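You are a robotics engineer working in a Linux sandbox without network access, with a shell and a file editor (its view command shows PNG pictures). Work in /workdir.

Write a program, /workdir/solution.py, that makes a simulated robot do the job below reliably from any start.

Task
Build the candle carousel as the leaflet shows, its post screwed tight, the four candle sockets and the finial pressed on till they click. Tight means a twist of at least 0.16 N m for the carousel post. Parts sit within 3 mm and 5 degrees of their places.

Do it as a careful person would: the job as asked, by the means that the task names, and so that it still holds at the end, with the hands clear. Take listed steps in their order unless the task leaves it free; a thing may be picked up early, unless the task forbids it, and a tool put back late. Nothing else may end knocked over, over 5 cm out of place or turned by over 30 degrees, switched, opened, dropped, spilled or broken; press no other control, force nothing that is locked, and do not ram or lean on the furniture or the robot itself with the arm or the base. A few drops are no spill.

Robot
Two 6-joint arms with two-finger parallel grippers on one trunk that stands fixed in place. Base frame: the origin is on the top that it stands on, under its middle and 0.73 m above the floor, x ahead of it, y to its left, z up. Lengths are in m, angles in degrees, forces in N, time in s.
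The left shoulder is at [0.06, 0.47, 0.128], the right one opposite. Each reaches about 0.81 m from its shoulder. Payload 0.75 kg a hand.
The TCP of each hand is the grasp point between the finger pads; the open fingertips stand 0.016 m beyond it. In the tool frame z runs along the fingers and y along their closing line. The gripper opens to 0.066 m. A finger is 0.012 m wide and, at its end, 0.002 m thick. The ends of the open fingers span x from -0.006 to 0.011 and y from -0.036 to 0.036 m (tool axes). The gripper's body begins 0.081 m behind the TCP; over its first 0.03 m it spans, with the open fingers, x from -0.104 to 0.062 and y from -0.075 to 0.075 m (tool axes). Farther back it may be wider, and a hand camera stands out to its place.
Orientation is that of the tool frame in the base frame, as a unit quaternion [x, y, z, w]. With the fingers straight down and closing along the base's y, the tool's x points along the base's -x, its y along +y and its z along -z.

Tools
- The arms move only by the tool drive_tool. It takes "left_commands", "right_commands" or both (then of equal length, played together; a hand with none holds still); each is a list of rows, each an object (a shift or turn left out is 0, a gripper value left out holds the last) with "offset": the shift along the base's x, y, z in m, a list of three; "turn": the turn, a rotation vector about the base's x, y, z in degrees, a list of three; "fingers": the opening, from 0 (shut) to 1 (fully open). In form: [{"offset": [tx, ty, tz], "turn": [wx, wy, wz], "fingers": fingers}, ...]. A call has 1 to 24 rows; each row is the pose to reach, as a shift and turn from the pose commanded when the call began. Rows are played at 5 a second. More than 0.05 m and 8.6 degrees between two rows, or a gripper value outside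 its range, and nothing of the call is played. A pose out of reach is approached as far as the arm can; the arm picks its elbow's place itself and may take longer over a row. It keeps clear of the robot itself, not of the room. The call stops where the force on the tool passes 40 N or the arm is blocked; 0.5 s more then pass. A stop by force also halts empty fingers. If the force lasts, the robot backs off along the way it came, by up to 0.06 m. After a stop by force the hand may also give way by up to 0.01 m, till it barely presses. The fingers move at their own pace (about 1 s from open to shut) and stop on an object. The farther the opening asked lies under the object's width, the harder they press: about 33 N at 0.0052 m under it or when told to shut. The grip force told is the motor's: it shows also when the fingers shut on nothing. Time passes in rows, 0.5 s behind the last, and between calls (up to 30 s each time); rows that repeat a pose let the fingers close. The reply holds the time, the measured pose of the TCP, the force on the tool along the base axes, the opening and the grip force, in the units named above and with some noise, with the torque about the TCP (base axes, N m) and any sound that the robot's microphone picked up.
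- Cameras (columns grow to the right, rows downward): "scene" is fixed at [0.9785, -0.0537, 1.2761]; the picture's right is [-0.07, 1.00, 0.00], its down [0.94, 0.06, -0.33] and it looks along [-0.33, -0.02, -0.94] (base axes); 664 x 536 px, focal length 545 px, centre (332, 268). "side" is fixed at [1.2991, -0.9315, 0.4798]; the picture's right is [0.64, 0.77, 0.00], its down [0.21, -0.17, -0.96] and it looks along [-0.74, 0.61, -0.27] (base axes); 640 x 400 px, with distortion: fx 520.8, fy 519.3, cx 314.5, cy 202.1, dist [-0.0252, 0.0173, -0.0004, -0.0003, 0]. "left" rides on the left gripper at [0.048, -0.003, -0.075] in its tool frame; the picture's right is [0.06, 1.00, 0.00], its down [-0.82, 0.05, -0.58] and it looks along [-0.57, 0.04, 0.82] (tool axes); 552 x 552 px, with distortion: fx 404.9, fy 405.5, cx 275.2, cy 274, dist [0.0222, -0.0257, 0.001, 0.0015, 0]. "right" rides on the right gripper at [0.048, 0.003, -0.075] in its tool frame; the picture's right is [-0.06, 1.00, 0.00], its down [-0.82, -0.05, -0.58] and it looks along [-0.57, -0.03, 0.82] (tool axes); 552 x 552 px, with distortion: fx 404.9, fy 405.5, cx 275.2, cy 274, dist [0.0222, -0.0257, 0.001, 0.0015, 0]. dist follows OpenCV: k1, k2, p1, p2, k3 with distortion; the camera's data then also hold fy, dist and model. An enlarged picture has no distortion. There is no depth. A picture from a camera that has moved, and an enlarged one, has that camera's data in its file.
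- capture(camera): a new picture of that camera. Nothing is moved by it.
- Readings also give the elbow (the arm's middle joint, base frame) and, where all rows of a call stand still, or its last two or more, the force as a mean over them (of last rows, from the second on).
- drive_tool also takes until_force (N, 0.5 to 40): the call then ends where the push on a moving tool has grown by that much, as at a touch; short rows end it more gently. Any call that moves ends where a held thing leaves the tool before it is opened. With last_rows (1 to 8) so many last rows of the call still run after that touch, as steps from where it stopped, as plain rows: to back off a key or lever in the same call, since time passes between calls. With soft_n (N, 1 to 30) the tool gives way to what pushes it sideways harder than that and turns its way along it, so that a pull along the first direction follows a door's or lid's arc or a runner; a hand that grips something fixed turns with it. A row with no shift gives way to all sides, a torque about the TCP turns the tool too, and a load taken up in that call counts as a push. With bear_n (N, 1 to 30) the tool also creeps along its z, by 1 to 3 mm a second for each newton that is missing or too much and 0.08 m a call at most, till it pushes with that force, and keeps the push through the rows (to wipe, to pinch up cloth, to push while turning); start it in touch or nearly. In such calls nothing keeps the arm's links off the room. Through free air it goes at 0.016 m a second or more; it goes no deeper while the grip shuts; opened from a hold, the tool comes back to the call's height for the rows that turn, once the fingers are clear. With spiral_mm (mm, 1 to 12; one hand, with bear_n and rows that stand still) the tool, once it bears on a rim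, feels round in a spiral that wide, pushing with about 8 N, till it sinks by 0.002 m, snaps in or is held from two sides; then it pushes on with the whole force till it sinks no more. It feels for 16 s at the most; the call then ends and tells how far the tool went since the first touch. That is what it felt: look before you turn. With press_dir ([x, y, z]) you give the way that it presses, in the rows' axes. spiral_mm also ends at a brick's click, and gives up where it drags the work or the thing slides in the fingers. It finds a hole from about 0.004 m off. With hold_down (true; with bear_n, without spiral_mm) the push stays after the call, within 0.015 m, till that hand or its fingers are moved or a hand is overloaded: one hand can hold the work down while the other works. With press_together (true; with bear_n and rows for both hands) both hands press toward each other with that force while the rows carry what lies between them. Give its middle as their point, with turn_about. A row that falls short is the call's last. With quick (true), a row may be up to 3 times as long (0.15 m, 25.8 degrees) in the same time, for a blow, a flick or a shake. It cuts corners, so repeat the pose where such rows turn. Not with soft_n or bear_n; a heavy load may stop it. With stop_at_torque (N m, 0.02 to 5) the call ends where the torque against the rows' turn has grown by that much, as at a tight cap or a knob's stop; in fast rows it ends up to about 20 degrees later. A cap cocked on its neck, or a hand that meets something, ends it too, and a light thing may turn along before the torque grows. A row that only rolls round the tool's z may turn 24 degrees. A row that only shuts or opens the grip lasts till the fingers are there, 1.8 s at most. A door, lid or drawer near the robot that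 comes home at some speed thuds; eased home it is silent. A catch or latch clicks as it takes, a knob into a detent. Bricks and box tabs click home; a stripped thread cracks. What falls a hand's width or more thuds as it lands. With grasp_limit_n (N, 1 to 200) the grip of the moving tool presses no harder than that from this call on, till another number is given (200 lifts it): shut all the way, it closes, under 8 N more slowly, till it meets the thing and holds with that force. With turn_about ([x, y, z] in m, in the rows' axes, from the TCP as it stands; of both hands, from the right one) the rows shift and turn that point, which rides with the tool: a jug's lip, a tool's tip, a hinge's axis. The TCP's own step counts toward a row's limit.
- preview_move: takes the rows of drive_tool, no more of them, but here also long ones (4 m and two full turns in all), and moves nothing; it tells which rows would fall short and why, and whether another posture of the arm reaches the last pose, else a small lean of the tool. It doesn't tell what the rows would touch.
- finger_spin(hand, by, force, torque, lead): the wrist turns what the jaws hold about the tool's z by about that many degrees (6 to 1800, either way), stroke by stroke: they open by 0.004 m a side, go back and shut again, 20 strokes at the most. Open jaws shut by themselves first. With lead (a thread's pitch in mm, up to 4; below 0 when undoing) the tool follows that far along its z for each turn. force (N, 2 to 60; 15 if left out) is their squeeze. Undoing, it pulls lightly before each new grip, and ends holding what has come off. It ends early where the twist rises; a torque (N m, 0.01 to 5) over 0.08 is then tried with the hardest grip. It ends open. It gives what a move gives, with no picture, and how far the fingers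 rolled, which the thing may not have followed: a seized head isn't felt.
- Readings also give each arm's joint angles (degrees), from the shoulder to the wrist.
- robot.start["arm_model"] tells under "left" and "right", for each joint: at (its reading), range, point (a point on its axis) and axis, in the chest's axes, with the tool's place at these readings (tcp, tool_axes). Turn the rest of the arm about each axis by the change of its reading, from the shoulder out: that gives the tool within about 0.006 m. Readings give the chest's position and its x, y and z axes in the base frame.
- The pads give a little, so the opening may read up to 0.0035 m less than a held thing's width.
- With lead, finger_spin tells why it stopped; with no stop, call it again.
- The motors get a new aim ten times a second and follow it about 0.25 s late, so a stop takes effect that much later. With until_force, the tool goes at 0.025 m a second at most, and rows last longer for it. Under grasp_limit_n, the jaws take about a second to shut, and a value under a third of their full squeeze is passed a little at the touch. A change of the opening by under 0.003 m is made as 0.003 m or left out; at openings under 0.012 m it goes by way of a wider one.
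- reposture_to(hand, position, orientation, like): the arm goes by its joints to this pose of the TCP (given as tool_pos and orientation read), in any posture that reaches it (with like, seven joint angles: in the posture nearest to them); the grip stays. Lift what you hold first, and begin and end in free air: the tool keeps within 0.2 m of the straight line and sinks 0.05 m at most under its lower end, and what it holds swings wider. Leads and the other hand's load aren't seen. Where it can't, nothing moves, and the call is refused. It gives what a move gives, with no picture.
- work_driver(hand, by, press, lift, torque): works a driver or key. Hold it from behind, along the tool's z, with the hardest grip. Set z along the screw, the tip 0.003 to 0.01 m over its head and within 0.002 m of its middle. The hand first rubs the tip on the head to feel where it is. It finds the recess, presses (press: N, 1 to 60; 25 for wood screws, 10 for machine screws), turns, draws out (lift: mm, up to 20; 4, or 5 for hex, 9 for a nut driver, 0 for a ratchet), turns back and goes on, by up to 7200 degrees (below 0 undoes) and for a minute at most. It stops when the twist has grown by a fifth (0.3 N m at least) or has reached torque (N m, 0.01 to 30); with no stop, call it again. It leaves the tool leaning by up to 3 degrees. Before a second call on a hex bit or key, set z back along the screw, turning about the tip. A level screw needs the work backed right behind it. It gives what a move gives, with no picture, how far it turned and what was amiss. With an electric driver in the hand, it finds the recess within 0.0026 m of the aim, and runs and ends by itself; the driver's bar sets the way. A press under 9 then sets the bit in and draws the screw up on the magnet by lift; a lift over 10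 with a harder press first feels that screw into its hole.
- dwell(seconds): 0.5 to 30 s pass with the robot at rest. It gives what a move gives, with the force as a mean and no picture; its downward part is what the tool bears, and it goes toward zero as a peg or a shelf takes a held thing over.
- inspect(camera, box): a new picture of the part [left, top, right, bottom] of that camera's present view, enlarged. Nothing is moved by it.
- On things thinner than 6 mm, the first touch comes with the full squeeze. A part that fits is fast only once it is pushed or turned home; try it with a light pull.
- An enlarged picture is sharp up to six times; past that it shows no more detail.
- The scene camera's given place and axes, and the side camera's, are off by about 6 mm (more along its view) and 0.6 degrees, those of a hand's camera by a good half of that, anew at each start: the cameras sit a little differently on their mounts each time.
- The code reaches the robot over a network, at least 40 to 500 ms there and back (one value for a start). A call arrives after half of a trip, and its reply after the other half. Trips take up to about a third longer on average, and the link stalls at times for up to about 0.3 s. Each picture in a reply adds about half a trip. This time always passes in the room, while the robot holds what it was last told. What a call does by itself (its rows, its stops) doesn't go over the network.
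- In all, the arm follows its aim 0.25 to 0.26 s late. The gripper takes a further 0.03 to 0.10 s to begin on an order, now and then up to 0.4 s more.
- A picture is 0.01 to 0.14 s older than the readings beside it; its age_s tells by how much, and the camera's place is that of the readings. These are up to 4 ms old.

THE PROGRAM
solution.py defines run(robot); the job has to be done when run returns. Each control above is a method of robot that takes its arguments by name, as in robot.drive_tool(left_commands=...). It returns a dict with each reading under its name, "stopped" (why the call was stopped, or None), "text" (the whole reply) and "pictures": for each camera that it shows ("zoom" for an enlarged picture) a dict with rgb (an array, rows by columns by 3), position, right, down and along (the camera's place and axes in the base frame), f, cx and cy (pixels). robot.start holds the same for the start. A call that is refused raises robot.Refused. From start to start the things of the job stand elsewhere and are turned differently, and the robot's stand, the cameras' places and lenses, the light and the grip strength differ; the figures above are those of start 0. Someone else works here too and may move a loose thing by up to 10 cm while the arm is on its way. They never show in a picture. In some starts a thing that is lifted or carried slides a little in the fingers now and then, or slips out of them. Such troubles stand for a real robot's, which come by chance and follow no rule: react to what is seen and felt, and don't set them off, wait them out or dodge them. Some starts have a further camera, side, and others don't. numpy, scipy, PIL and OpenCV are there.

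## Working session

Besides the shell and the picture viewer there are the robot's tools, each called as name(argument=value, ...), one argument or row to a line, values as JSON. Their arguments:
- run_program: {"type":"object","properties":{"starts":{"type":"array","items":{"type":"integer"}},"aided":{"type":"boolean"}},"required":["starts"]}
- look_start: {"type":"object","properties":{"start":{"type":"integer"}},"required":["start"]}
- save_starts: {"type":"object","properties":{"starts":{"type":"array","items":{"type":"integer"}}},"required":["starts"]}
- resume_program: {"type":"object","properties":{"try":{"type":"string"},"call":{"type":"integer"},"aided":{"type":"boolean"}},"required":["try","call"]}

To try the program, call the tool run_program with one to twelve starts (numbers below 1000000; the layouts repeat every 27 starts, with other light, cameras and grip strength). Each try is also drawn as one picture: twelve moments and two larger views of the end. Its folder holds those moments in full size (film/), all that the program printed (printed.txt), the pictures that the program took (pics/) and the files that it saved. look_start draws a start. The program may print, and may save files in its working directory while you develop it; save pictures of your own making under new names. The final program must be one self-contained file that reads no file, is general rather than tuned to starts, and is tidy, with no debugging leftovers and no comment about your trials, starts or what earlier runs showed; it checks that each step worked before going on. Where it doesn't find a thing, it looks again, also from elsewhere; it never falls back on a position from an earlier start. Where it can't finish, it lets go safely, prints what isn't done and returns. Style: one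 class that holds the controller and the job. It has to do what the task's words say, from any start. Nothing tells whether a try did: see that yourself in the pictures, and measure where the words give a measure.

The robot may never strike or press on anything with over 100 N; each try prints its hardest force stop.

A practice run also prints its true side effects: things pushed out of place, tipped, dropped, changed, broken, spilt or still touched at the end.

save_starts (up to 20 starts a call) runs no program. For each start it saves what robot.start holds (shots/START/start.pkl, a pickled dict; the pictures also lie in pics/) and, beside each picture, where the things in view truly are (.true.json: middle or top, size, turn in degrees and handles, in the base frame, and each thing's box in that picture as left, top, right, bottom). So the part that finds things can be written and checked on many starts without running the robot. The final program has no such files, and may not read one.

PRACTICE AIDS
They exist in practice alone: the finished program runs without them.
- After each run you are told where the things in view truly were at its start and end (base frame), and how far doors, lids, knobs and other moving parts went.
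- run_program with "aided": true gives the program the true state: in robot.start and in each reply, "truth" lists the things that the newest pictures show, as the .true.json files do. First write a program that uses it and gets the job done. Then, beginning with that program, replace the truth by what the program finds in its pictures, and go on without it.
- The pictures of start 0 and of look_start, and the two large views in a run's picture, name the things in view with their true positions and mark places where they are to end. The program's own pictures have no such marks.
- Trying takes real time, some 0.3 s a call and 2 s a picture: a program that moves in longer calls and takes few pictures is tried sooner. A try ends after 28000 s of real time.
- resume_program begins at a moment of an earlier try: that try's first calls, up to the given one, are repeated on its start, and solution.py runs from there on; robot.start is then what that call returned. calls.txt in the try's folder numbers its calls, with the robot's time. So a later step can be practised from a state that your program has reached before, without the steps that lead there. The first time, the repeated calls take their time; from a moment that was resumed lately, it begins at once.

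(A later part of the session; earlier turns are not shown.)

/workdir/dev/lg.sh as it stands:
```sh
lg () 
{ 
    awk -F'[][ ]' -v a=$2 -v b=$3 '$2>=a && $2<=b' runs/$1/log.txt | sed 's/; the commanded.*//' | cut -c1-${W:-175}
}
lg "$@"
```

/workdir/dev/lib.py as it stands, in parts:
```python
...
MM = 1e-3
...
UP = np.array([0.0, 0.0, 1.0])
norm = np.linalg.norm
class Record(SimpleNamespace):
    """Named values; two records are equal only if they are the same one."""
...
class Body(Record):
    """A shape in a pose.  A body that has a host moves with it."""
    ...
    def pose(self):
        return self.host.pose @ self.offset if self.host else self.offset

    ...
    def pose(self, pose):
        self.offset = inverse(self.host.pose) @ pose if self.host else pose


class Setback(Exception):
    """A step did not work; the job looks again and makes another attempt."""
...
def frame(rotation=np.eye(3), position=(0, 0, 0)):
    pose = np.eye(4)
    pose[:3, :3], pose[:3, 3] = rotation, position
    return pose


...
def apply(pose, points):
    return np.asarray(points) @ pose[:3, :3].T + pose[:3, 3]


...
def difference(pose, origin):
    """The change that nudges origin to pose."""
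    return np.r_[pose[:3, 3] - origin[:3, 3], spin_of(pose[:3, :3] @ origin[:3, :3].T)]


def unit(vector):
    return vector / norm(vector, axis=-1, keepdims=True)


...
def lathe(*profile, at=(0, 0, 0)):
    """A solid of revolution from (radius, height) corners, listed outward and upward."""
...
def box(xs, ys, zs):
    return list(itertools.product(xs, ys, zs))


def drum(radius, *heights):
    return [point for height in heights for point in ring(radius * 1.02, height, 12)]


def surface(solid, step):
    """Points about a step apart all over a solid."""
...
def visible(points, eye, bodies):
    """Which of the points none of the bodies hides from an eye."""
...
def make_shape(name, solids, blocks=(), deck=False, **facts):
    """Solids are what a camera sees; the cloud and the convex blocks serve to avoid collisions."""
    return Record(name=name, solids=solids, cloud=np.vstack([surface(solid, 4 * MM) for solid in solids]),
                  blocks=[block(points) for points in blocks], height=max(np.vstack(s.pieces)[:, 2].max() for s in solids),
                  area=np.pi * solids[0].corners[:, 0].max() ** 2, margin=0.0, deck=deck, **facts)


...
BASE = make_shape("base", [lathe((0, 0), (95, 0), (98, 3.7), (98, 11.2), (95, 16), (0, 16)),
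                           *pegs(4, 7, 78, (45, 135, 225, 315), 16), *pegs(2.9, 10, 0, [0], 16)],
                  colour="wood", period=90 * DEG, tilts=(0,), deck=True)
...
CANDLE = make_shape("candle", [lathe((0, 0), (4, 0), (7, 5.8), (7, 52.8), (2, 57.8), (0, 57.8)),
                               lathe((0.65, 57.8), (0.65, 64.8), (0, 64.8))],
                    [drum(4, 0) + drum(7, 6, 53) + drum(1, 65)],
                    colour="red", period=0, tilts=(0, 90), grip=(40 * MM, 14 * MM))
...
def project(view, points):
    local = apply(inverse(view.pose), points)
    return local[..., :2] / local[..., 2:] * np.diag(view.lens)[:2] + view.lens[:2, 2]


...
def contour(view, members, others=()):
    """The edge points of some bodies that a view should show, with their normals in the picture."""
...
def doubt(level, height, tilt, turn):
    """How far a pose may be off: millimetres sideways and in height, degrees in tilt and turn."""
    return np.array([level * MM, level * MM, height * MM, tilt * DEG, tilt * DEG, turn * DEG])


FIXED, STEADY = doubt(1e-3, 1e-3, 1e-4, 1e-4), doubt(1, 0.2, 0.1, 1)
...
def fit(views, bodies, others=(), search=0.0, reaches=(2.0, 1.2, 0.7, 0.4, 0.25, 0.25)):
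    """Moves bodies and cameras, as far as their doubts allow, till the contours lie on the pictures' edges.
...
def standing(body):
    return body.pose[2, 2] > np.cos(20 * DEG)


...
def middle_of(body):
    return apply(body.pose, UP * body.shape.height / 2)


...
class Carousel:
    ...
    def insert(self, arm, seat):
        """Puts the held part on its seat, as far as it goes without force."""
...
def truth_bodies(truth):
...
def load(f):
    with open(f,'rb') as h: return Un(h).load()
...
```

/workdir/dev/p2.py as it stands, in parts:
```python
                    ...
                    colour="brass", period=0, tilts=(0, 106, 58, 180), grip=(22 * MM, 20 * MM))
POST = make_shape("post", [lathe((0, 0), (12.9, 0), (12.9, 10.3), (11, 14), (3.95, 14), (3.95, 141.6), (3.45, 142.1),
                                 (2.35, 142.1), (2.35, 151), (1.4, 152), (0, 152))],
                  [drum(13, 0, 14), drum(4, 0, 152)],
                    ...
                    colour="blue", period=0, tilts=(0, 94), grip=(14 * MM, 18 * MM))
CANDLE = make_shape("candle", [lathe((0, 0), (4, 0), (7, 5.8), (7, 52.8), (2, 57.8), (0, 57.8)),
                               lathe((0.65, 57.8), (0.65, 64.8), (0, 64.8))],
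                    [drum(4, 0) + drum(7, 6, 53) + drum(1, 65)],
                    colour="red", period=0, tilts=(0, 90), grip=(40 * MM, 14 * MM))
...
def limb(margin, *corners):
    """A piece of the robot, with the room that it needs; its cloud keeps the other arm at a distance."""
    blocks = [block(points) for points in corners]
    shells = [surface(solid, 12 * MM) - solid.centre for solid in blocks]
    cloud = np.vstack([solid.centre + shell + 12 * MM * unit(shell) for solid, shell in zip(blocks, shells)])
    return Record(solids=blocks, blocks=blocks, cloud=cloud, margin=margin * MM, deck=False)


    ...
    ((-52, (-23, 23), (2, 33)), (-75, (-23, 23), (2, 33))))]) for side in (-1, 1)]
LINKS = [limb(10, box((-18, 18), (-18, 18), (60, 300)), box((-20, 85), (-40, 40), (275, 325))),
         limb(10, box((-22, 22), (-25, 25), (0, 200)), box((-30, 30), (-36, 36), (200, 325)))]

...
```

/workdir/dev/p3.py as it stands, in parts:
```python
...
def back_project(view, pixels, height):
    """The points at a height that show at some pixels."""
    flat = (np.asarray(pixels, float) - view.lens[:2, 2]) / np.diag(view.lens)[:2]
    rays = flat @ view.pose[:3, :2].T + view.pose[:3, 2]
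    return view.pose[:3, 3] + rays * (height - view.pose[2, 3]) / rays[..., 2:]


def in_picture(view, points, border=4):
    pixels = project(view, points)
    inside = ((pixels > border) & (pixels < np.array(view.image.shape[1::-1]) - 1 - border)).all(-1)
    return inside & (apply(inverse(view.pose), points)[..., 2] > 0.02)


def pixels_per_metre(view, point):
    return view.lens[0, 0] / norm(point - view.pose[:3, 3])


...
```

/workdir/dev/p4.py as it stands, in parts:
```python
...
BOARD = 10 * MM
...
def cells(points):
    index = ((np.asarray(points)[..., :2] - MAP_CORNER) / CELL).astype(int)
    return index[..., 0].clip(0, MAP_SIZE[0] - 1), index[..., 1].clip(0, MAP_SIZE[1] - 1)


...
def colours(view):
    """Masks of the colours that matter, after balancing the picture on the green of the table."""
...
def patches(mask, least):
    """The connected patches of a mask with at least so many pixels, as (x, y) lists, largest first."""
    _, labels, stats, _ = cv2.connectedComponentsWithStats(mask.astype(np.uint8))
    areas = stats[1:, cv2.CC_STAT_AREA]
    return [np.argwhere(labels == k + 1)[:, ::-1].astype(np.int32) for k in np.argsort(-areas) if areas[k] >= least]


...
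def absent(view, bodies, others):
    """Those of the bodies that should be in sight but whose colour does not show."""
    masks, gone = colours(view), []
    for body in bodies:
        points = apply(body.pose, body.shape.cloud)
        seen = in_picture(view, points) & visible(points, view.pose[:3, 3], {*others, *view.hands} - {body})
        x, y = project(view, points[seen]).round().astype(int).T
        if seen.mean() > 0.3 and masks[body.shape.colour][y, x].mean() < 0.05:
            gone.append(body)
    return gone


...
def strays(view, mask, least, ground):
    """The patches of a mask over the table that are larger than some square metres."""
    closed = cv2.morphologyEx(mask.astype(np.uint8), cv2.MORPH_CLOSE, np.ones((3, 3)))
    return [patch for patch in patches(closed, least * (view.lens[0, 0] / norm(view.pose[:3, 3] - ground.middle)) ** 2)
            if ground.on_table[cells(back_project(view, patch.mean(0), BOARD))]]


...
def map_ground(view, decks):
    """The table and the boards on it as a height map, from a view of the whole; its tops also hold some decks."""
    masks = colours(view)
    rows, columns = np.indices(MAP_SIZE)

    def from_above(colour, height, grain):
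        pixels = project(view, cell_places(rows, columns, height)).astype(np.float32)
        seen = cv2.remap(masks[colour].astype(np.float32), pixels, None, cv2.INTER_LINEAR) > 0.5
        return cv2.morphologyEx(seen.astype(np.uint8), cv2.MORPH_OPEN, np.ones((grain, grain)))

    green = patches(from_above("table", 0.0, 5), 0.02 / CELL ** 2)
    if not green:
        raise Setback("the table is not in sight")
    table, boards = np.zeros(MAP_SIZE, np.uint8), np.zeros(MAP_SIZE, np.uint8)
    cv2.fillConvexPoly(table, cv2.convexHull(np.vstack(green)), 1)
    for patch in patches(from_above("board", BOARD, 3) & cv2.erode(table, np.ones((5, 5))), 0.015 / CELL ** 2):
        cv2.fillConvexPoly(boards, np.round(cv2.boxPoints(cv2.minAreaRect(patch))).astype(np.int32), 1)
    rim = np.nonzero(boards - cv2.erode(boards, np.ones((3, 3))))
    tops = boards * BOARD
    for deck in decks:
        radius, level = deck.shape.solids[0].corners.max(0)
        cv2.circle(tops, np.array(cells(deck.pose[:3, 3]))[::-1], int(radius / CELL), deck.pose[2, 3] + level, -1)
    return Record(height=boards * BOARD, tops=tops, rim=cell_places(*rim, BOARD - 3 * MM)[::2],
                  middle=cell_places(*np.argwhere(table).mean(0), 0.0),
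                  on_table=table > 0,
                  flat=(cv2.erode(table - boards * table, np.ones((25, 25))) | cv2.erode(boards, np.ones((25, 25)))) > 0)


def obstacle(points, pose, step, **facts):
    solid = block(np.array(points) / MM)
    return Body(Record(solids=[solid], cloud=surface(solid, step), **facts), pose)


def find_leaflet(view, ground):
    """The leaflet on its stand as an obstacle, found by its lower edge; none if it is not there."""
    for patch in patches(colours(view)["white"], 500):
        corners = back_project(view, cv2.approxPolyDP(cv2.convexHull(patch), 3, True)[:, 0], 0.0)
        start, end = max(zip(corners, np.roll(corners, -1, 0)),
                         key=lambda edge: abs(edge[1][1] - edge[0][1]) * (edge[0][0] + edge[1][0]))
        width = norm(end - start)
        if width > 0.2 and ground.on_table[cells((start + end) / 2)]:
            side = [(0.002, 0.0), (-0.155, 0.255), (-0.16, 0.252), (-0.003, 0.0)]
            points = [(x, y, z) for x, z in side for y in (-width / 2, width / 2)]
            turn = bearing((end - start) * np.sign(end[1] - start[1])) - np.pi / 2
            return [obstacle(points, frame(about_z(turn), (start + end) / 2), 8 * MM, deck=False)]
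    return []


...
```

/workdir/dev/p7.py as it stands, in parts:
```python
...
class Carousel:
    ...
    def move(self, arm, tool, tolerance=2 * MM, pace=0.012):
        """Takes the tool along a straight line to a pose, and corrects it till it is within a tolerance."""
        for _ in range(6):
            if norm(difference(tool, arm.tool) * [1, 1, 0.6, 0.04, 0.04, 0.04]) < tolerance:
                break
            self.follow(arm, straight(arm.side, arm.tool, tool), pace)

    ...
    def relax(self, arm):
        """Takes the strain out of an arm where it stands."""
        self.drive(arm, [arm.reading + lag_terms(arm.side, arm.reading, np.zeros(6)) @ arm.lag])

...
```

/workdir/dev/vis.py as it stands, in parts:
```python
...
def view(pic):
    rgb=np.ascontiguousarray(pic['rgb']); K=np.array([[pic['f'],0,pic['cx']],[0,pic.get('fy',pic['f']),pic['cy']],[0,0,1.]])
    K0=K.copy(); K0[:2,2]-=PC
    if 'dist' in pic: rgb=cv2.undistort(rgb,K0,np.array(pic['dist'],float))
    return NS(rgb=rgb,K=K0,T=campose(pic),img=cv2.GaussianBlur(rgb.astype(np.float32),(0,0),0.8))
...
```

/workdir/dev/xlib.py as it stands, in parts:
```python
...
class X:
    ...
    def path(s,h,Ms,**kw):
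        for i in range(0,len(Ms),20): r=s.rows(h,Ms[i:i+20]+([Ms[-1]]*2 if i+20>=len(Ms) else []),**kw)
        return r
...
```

View /tmp/m.png

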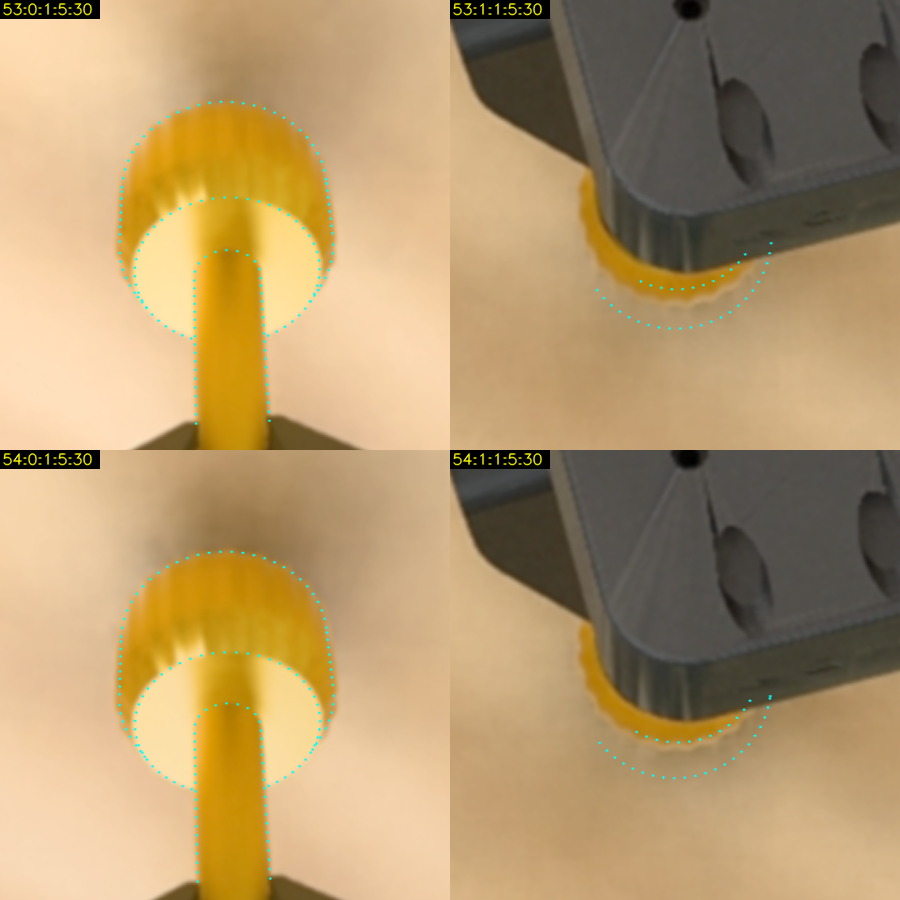

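```bash
cd /workdir/dev; cat t_cand.py | head -40; cat > t_bias.py <<'E'
import sys,glob,collections
from lib import *
# apparent swell (mm, + = picture larger than model) of each shape in hand views when the body is at its TRUE place (resting, upright, base-offset removed)
def outward(view,members,others):
    o=contour(view,members,others); c=project(view,middle_of(members[0])); return o
out=collections.defaultdict(list)
for r in sorted(glob.glob('runs/031_start*')):
    off=None
    for f in sorted(glob.glob(r+'/m*.pkl')):
        m=load(f); T=truth_bodies(m['truth'])
        def tr(b):
            C=[t for t in T if t.shape is b.shape]
            return min(C,key=lambda t:norm(middle_of(t)-middle_of(b))) if C else None
        B=m['bodies']
        for b in B:
            if b.shape is BASE and tr(b): off=middle_of(b)-middle_of(tr(b))
        if off is None or len(m['views'])<2: continue
        b=B[-1]; t=tr(b)
        if t is None or b.shape is BASE or not standing(t): continue
        d=middle_of(b)-middle_of(t)-off
        if norm(d)>.015: continue
        los=unit(b.pose[:3,3]-m['views'][0].pose[:3,3]); side=unit(np.cross(los,UP))
        out[b.shape.name,r[14:]].append([d@los,d@side,d@np.cross(side,los),d[2]])
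for k in sorted(out):
    a=np.array(out[k])/MM; print(k,len(a),'los/side/up/z mean',a.mean(0).round(1),'sd',a.std(0).round(1))
E
python t_bias.py
```

```text
from lib import *
import lib,glob,re,sys
D=[]
for s in (0,1,3,8,9):
    for l in open(f'runs/031_start{s}/log.txt'):
        k=re.search(r' m(\d+) tool',l)
        if k and '| cand' in l and not (s==1 and 112<=int(k[1])<=126):
            m=load(f'runs/031_start{s}/m%03d.pkl'%int(k[1])); m['id']=(s,int(k[1])); m['kind']=len(m['views'])
            for v in m['views']: v.image=v.image.astype(np.float32); v.doubt=FIXED
            b=m['bodies'][-1]; T=[t for t in truth_bodies(m['truth']) if t.shape is CANDLE]
            if not T: continue
            m['true']=min(T,key=lambda t:norm(middle_of(t)-middle_of(b)))
            B=re.search(r'base .*? vs\((\S+) (\S+) (\S+)',l)
            if B: off=np.array([float(B[1]),float(B[2]),0])*MM
            m['off']=off if B else None
            if B: D.append(m)
D=D[::3]; print(len(D))
def trial(z0,z1,z2,z3,r=7.0,rt=2.0,show=False):
    S=make_shape('candle',[lathe((0,z0),(r,z0),(r,z1),(rt,z2),(0,z2)),lathe((.65,z2),(.65,z3),(0,z3))],colour='red',period=0) if z0 is not None else CANDLE
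    out=[]
    for m in D:
        p=m['true'].pose[:3,3]+m['off']; c=apply(m['true'].pose,UP*.0295)+m['off']
        R=m['bodies'][-1].pose[:3,:3]; b=Body(S,frame(R,c-R[:,2]*.0295)); b.doubt=HELD
        fit(m['views'],[b],m['others']+m['bodies'][:-1])
        e=(apply(b.pose,UP*.0295)-c)/MM; ray=unit((c-m['views'][0].pose[:3,3])*[1,1,0])
        out.append([b.match,e@ray,e[2],norm(e[:2])])
        if show: print(m['id'],np.round(out[-1],2))
    out=np.array(out); print((z0,z1,z2,z3,r,rt),'match %.3f'%out[:,0].mean(),'along',out[:,1].mean().round(2),out[:,1].std().round(2),'z',out[:,2].mean().round(2),'lat',out[:,3].mean().round(2),out[:,3].max().round(1),flush=True)
for a in eval(sys.argv[1]): trial(*a)
('candle', '0') 19 los/side/up/z mean [-0.1  0.   1.1  0.8] sd [0.5 0.3 0.7 0.4]
('candle', '1') 38 los/side/up/z mean [ 1.3  0.5  0.6 -0.4] sd [1.8 0.7 0.9 0.8]
('candle', '3') 16 los/side/up/z mean [-0.1  0.2  0.8  0.6] sd [0.9 0.4 0.7 0.7]
('candle', '8') 56 los/side/up/z mean [ 1.3 -0.3  2.3  0.3] sd [1.5 0.5 1.1 0.8]
('candle', '9') 20 los/side/up/z mean [ 0.1 -0.2  0.8  0.4] sd [0.7 0.4 0.4 0.6]
('figure', '0') 15 los/side/up/z mean [-0.7  0.   1.   1.2] sd [0.5 0.3 0.7 0.7]
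('figure', '1') 12 los/side/up/z mean [-0.1  0.3  0.8  0.6] sd [0.8 0.4 0.6 0.7]
('figure', '3') 12 los/side/up/z mean [-0.4  0.8  0.4  0.5] sd [0.7 0.3 0.8 0.8]
('figure', '8') 12 los/side/up/z mean [-0.7  0.2  1.1  1.2] sd [0.8 0.3 0.7 0.7]
('figure', '9') 17 los/side/up/z mean [-0.6 -0.2  1.2  1.3] sd [0.6 0.6 0.9 0.9]
('finial', '0') 6 los/side/up/z mean [ 0.1 -0.2  0.3  0.1] sd [0.4 0.2 0.3 0.3]
('finial', '3') 7 los/side/up/z mean [-0.   0.5  0.   0.1] sd [0.4 0.2 0.5 0.5]
('finial', '8') 6 los/side/up/z mean [-0.1 -0.3  1.3  1.2] sd [0.4 0.2 0.7 0.5]
('post', '0') 6 los/side/up/z mean [-0.3  0.3  0.3  0.4] sd [0.6 0.2 0.4 0.7]
('post', '1') 13 los/side/up/z mean [ 1.5  0.5 -1.  -1.9] sd [1.5 0.4 0.9 1.6]
('post', '3') 6 los/side/up/z mean [-0.   0.3  0.   0. ] sd [0.1 0.2 0.1 0.1]
('post', '8') 6 los/side/up/z mean [-0.1 -0.2  0.   0.1] sd [0.2 0.3 0.2 0.3]
('post', '9') 6 los/side/up/z mean [ 0.2  0.2 -0.1 -0.2] sd [0.2 0.2 0.4 0.3]
('socket', '0') 27 los/side/up/z mean [ 0.1  0.1 -0.1 -0.2] sd [0.3 0.4 0.4 0.3]
('socket', '1') 29 los/side/up/z mean [ 0.2 -0.1  0.1 -0.1] sd [0.3 0.4 0.4 0.2]
('socket', '3') 35 los/side/up/z mean [ 0.2  0.1 -0.1 -0.2] sd [0.4 0.4 0.4 0.3]
('socket', '8') 26 los/side/up/z mean [ 0.  -0.1  0.   0. ] sd [0.3 0.4 0.4 0.3]
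('socket', '9') 34 los/side/up/z mean [-0.1  0.1 -0.2 -0.1] sd [0.4 0.5 0.5 0.3]
('turntable', '0') 7 los/side/up/z mean [-1.  -0.9  2.3  2.1] sd [1.1 0.5 1.5 1.8]
('turntable', '1') 5 los/side/up/z mean [-0.3  0.1  0.9  0.7] sd [0.5 0.1 0.8 0.9]
('turntable', '3') 4 los/side/up/z mean [0.6 0.1 1.4 0.4] sd [0.5 0.3 0.7 0.7]
('turntable', '8') 4 los/side/up/z mean [-0.1  0.1  1.1  0.7] sd [0.7 0.4 1.1 1.2]
('turntable', '9') 4 los/side/up/z mean [-0.3 -0.4  1.1  0.8] sd [0.9 0.5 0.6 1.1]
('wheel', '0') 4 los/side/up/z mean [-0.  -0.   0.2  0.2] sd [0.2 0.3 0.1 0.2]
('wheel', '3') 4 los/side/up/z mean [-0.2  0.5  0.   0.2] sd [0.3 0.2 0.1 0.3]
('wheel', '8') 4 los/side/up/z mean [-0.6  0.3 -0.1  0.4] sd [0.3 0.4 0.3 0.2]
('wheel', '9') 4 los/side/up/z mean [-0.4  0.3 -0.2  0.2] sd [0.1 0.4 0.2 0.2]
```

```bash
cd /workdir/dev; cat > t_bias2.py <<'E'
import sys,glob,collections
from lib import *
import lib
def data(names,every=1):
  D=[]
  for r in sorted(glob.glob('runs/031_start*')):
    off=None
    for f in sorted(glob.glob(r+'/m*.pkl')):
        m=load(f); T=truth_bodies(m['truth'])
        def tr(b):
            C=[t for t in T if t.shape is b.shape]
            return min(C,key=lambda t:norm(middle_of(t)-middle_of(b))) if C else None
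        B=m['bodies']
        for b in B:
            if b.shape is BASE and tr(b): off=middle_of(b)-middle_of(tr(b))
        if off is None or len(m['views'])<2: continue
        b=B[-1]; t=tr(b)
        if t is None or b.shape.name not in names or not standing(t) or b.match<.55: continue
        c=(apply(t.pose,UP*.0295) if b.shape is CANDLE else middle_of(t))+off
        if norm(c-middle_of(b))>.008: continue
        D.append((r[14:],m,b,c))
  return D[::every]
def trial(D,S=None,zc=None):
    out=collections.defaultdict(list)
    for s,m,b,c in D:
        sh=S or b.shape; z=zc or (.0295 if b.shape is CANDLE else b.shape.height/2)
        v=m['views'][0]; v.image=v.image.astype(np.float32); v.doubt=FIXED
        g=Body(sh,frame(b.pose[:3,:3],c-b.pose[:3,2]*z)); p0=g.pose; g.doubt=doubt(3,3,3,3)
        fit([v],[g],m['others']+m['bodies'][:-1])
        los=unit(p0[:3,3]-v.pose[:3,3]); d=g.pose[:3,3]-p0[:3,3]
        out[b.shape.name,s].append([d@los/MM,g.match])
    for n in sorted({k[0] for k in out}):
        print(n,' '.join('%s: %.1f(%.1f) m%.2f |'%(k[1],np.mean(out[k],0)[0],np.std(out[k],0)[0],np.mean(out[k],0)[1]) for k in sorted(out) if k[0]==n),flush=True)
if __name__=='__main__':
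    trial(data(['post','finial','wheel','turntable'])+data(['figure','socket'],3))
E
python t_bias2.py
```

```text
(no output)
```

```bash
cd /workdir/dev; python -c "
from t_bias2 import *
D=data(['post']); print(len(D))
m=load('runs/031_start3/m050.pkl'); print([ (b.shape.name,b.match) for b in m['bodies']])
"
```

```text
0
[('base', 0.0), ('socket', 0.0)]
```

```bash
cd /workdir/dev; sed -i 's/ or b.match<.55//' t_bias2.py; python t_bias2.py
```

```text
figure 0: 0.4(1.5) m0.79 | 1: 0.5(0.4) m0.85 | 3: 0.1(0.8) m0.77 | 8: 0.1(0.7) m0.79 | 9: 0.1(0.4) m0.76 |
finial 0: 0.6(0.9) m0.87 | 3: 0.0(0.4) m0.89 | 8: 0.3(0.9) m0.68 |
post 0: 0.9(0.8) m0.86 | 1: 1.4(0.9) m0.84 | 3: 1.2(0.8) m0.86 | 8: 1.0(0.8) m0.88 | 9: 1.4(1.1) m0.88 |
socket 0: 0.4(0.4) m0.85 | 1: 0.3(0.3) m0.87 | 3: 0.0(0.4) m0.87 | 8: 0.2(0.3) m0.84 | 9: 0.1(0.5) m0.86 |
turntable 0: -0.3(2.1) m0.66 | 1: -0.1(0.6) m0.84 | 3: 0.8(0.9) m0.85 | 8: 0.2(0.8) m0.83 | 9: 0.1(1.3) m0.83 |
wheel 0: 0.6(0.4) m0.79 | 3: 0.5(0.6) m0.76 | 8: 0.2(0.4) m0.78 | 9: 0.5(0.4) m0.77 |
```

```bash
cd /workdir/dev; cat > t_bias3.py <<'E'
from t_bias2 import *
D=data(['post'])
def P(r,z1,r2,z2,rs=3.95,ch=0):
    print(r,z1,r2,z2,rs,ch,end=' ')
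    foot=[(0,0),(r-ch,0),(r,ch)] if ch else [(0,0),(r,0)]
    trial(D,make_shape('post',[lathe(*foot,(r,z1),(r2,z2),(rs,z2),(rs,141.6),(3.45,142.1),(2.35,142.1),(2.35,151),(1.4,152),(0,152))],colour='brass',period=0))
P(12.7,10.3,11,14); P(12.7,10.3,10.8,14); P(12.7,10.3,10.8,14,3.85); P(12.9,10.3,10.8,14); P(12.8,10.3,10.9,14,3.95,.5); P(12.6,10.3,10.8,14); P(12.75,10,10.8,14)
D=data(['candle'],4)
trial(D,make_shape('candle',[lathe((0,0),(6.3,0),(6.9,.8),(6.9,53.2),(1.9,58.2),(0,58.2)),lathe((.65,58.2),(.65,65.2),(0,65.2))],colour='red',period=0),.0295)
E
python t_bias3.py
```

```text
12.7 10.3 11 14 3.95 0 post 0: 0.4(0.7) m0.86 | 1: 0.8(0.9) m0.83 | 3: 0.7(0.7) m0.84 | 8: 0.8(0.7) m0.86 | 9: 1.0(1.0) m0.87 |
12.7 10.3 10.8 14 3.95 0 post 0: 0.2(0.4) m0.81 | 1: 0.2(0.9) m0.80 | 3: 0.3(0.6) m0.80 | 8: 0.1(0.5) m0.85 | 9: 0.5(0.5) m0.84 |
12.7 10.3 10.8 14 3.85 0 post 0: -0.0(0.4) m0.86 | 1: -0.2(0.8) m0.84 | 3: -0.3(0.7) m0.86 | 8: -0.5(0.9) m0.88 | 9: 0.4(0.7) m0.87 |
12.9 10.3 10.8 14 3.95 0 post 0: 0.5(0.6) m0.79 | 1: 0.9(0.9) m0.77 | 3: 0.9(0.7) m0.77 | 8: 0.6(0.5) m0.80 | 9: 1.1(0.6) m0.81 |
12.8 10.3 10.9 14 3.95 0.5 post 0: 0.2(0.4) m0.88 | 1: 0.2(1.0) m0.85 | 3: 0.4(0.3) m0.88 | 8: 0.3(0.4) m0.89 | 9: 0.5(0.4) m0.88 |
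12.6 10.3 10.8 14 3.95 0 post 0: -0.0(0.5) m0.81 | 1: 0.1(1.2) m0.80 | 3: 0.1(0.6) m0.79 | 8: 0.1(0.6) m0.84 | 9: 0.2(0.5) m0.83 |
12.75 10 10.8 14 3.95 0 post 0: 0.3(0.5) m0.82 | 1: 0.4(1.0) m0.80 | 3: 0.6(0.6) m0.80 | 8: 0.1(0.6) m0.85 | 9: 0.7(0.5) m0.85 |
candle 0: -0.6(0.8) m0.72 | 1: 0.1(1.0) m0.84 | 3: 0.1(0.9) m0.84 | 8: -0.2(2.0) m0.74 | 9: 0.8(0.9) m0.82 |
```

```bash
cd /workdir/dev; mkdir -p bak5 && cp p?.py h0.py bak5/; cat > ed.py <<'E'
import sys
def sub(f,a,b):
    s=open(f).read(); assert s.count(a)==1,(f,s.count(a),a[:60]); open(f,'w').write(s.replace(a,b))
E
python - <<'E'
from ed import sub
# shapes
sub('p2.py','''POST = make_shape("post", [lathe((0, 0), (12.9, 0), (12.9, 10.3), (11, 14), (3.95, 14), (3.95, 141.6), (3.45, 142.1),
                                 (2.35, 142.1), (2.35, 151), (1.4, 152), (0, 152))],''',
'''POST = make_shape("post", [lathe((0, 0), (12.3, 0), (12.8, 0.5), (12.8, 10.3), (10.9, 14), (3.9, 14), (3.9, 141.6),
                                 (3.45, 142.1), (2.35, 142.1), (2.35, 151), (1.4, 152), (0, 152))],''')
sub('p2.py','''[lathe((0, 0), (4, 0), (7, 5.8), (7, 52.8), (2, 57.8), (0, 57.8)),
                               lathe((0.65, 57.8), (0.65, 64.8), (0, 64.8))],
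                    [drum(4, 0) + drum(7, 6, 53) + drum(1, 65)],''',
'''[lathe((0, 0), (6.3, 0), (6.9, 0.8), (6.9, 53.2), (1.9, 58.2), (0, 58.2)),
                               lathe((0.65, 58.2), (0.65, 65.2), (0, 65.2))],
                    [drum(7, 0, 53) + drum(1, 65)],''')
sub('p2.py','''LINKS = [limb(10, box((-18, 18), (-18, 18), (60, 300)), box((-20, 85), (-40, 40), (275, 325))),
         limb(10, box((-22, 22), (-25, 25), (0, 200)), box((-30, 30), (-36, 36), (200, 325)))]''',
'''LINKS = [limb(8, box((-25, 25), (-55, 55), (-25, 25)) + box((-20, 85), (-46, 46), (275, 325))),
         limb(8, box((-22, 22), (-52, 52), (-20, 30)) + box((-22, 22), (-25, 25), [200]), box((-30, 30), (-36, 36), (200, 325)))]''')
# detection
sub('p4.py','''    masks, gone = colours(view), []
    for body in bodies:
        points = apply(body.pose, body.shape.cloud)
        seen = in_picture(view, points) & visible(points, view.pose[:3, 3], {*others, *view.hands} - {body})
''','''    masks, gone = colours(view), []
    for body in bodies:
        screens = [Body(Record(solids=other.shape.blocks or other.shape.solids), other.pose)
                   for other in (*others, *view.hands) if other is not body]
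        points = apply(body.pose, body.shape.cloud)
        seen = in_picture(view, points) & visible(points, view.pose[:3, 3], screens)
''')
sub('p4.py','''    return [patch for patch in patches(closed, least * (view.lens[0, 0] / norm(view.pose[:3, 3] - ground.middle)) ** 2)
            if ground.on_table[cells(back_project(view, patch.mean(0), BOARD))]]
''','''    found = patches(closed, least * pixels_per_metre(view, ground.middle) ** 2)
    places = [back_project(view, patch.mean(0), BOARD) for patch in found]
    return [patch for patch, place in zip(found, places) if ground.on_table[cells(place)] and in_picture(view, place, 0)]
''')
sub('p4.py','''    cv2.fillConvexPoly(table, cv2.convexHull(np.vstack(green)), 1)
''','''    cv2.fillConvexPoly(table, cv2.convexHull(np.vstack(green)), 1)
    table = np.pad(table[1:-1, 1:-1], 1)
''')
sub('p4.py','''    return Body(Record(solids=[solid], cloud=surface(solid, step), **facts), pose)''','''    return Body(Record(solids=[solid], blocks=[solid], cloud=surface(solid, step), **facts), pose)''')
sub('p4.py','''            side = [(0.002, 0.0), (-0.155, 0.255), (-0.16, 0.252), (-0.003, 0.0)]
            points = [(x, y, z) for x, z in side for y in (-width / 2, width / 2)]
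''','''            side = [(0.004, 0.0), (0.006, 0.012), (-0.15, 0.267), (-0.173, 0.253), (-0.015, 0.0)]
            points = [(x, way * (width / 2 + 0.008), z) for x, z in side for way in (-1, 1)]
''')
# moving
sub('p7.py','''        for _ in range(6):
            if norm(difference(tool, arm.tool) * [1, 1, 0.6, 0.04, 0.04, 0.04]) < tolerance:
                break
''','''        for attempt in range(6):
            excess = norm(difference(tool, arm.tool) * [1, 1, 0.6, 0.04, 0.04, 0.04]) - tolerance
            if excess < 0:
                break
            if attempt > 2 and excess > 3 * MM:
                self.relax(arm)
                raise Setback(f"the {arm.side} arm does not get to its aim")
''')
E
grep -n "FIT\|def fit" p3.py; python - <<'E'
import sys; sys.path.insert(0,'/workdir/dev')
E
./lg.sh 031_start9 1330 1480 | grep -v " m[0-9]* tool" | cut -c1-210 | head -40
```

```text
118:def fit(views, bodies, others=(), search=0.0, reaches=(2.0, 1.2, 0.7, 0.4, 0.25, 0.25)):
[1336 4173s]   grip [-0.2 -0.1  0.8 -0.4 -0.1 -0. ] w24.6 G30  vs(4.4 -1.0 -1.0 t1/0 y-1)
[1338 4181s]   grip [ 0.1  0.1 -0.1 -0.1  0.   0. ] w24.6 G30  vs(1.4 -1.5 -1.4 t0/0 y-1)
[1361 4233s]   lowered 11 calls [-0.2  0.5  1.1 -0.1 -0.  -0.2]
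[1368 4253s]   sits [0.6 0.5 0.1]
[1370 4258s] SURVEY c1370 done 14
[1403 4319s]   base 0.1mm 0.1d m0.82  vs(1.2 -1.0 0.0 t0/0 y-0) pics 23 lost [] unseen ['figu'] short [] +figu m0.56 vs(-715.9 -65.6 -49.7 t94/0)
[1403 4322s] CHOOSE figure left lean65 c1.7 [-310.  -34.   10.] LYING -> seat [456.  94.  38.] 
[1411 4345s] SETBACK the figure is not where it was
[1413 4349s] SURVEY c1413 done 13
[1438 4385s]   base 0.0mm 0.0d m0.81  vs(1.2 -1.0 0.0 t0/0 y-0) pics 20 lost [] unseen [] short [] +figu m0.83 vs(0.6 0.4 0.5 t0/0)
[1438 4387s] CHOOSE figure left lean65 c3.4 [456.  95.  37.]  -> seat [456.  94.  38.] 
[1455 4424s] SETBACK the fingers missed the figure
[1457 4429s] SURVEY c1457 done 13
```

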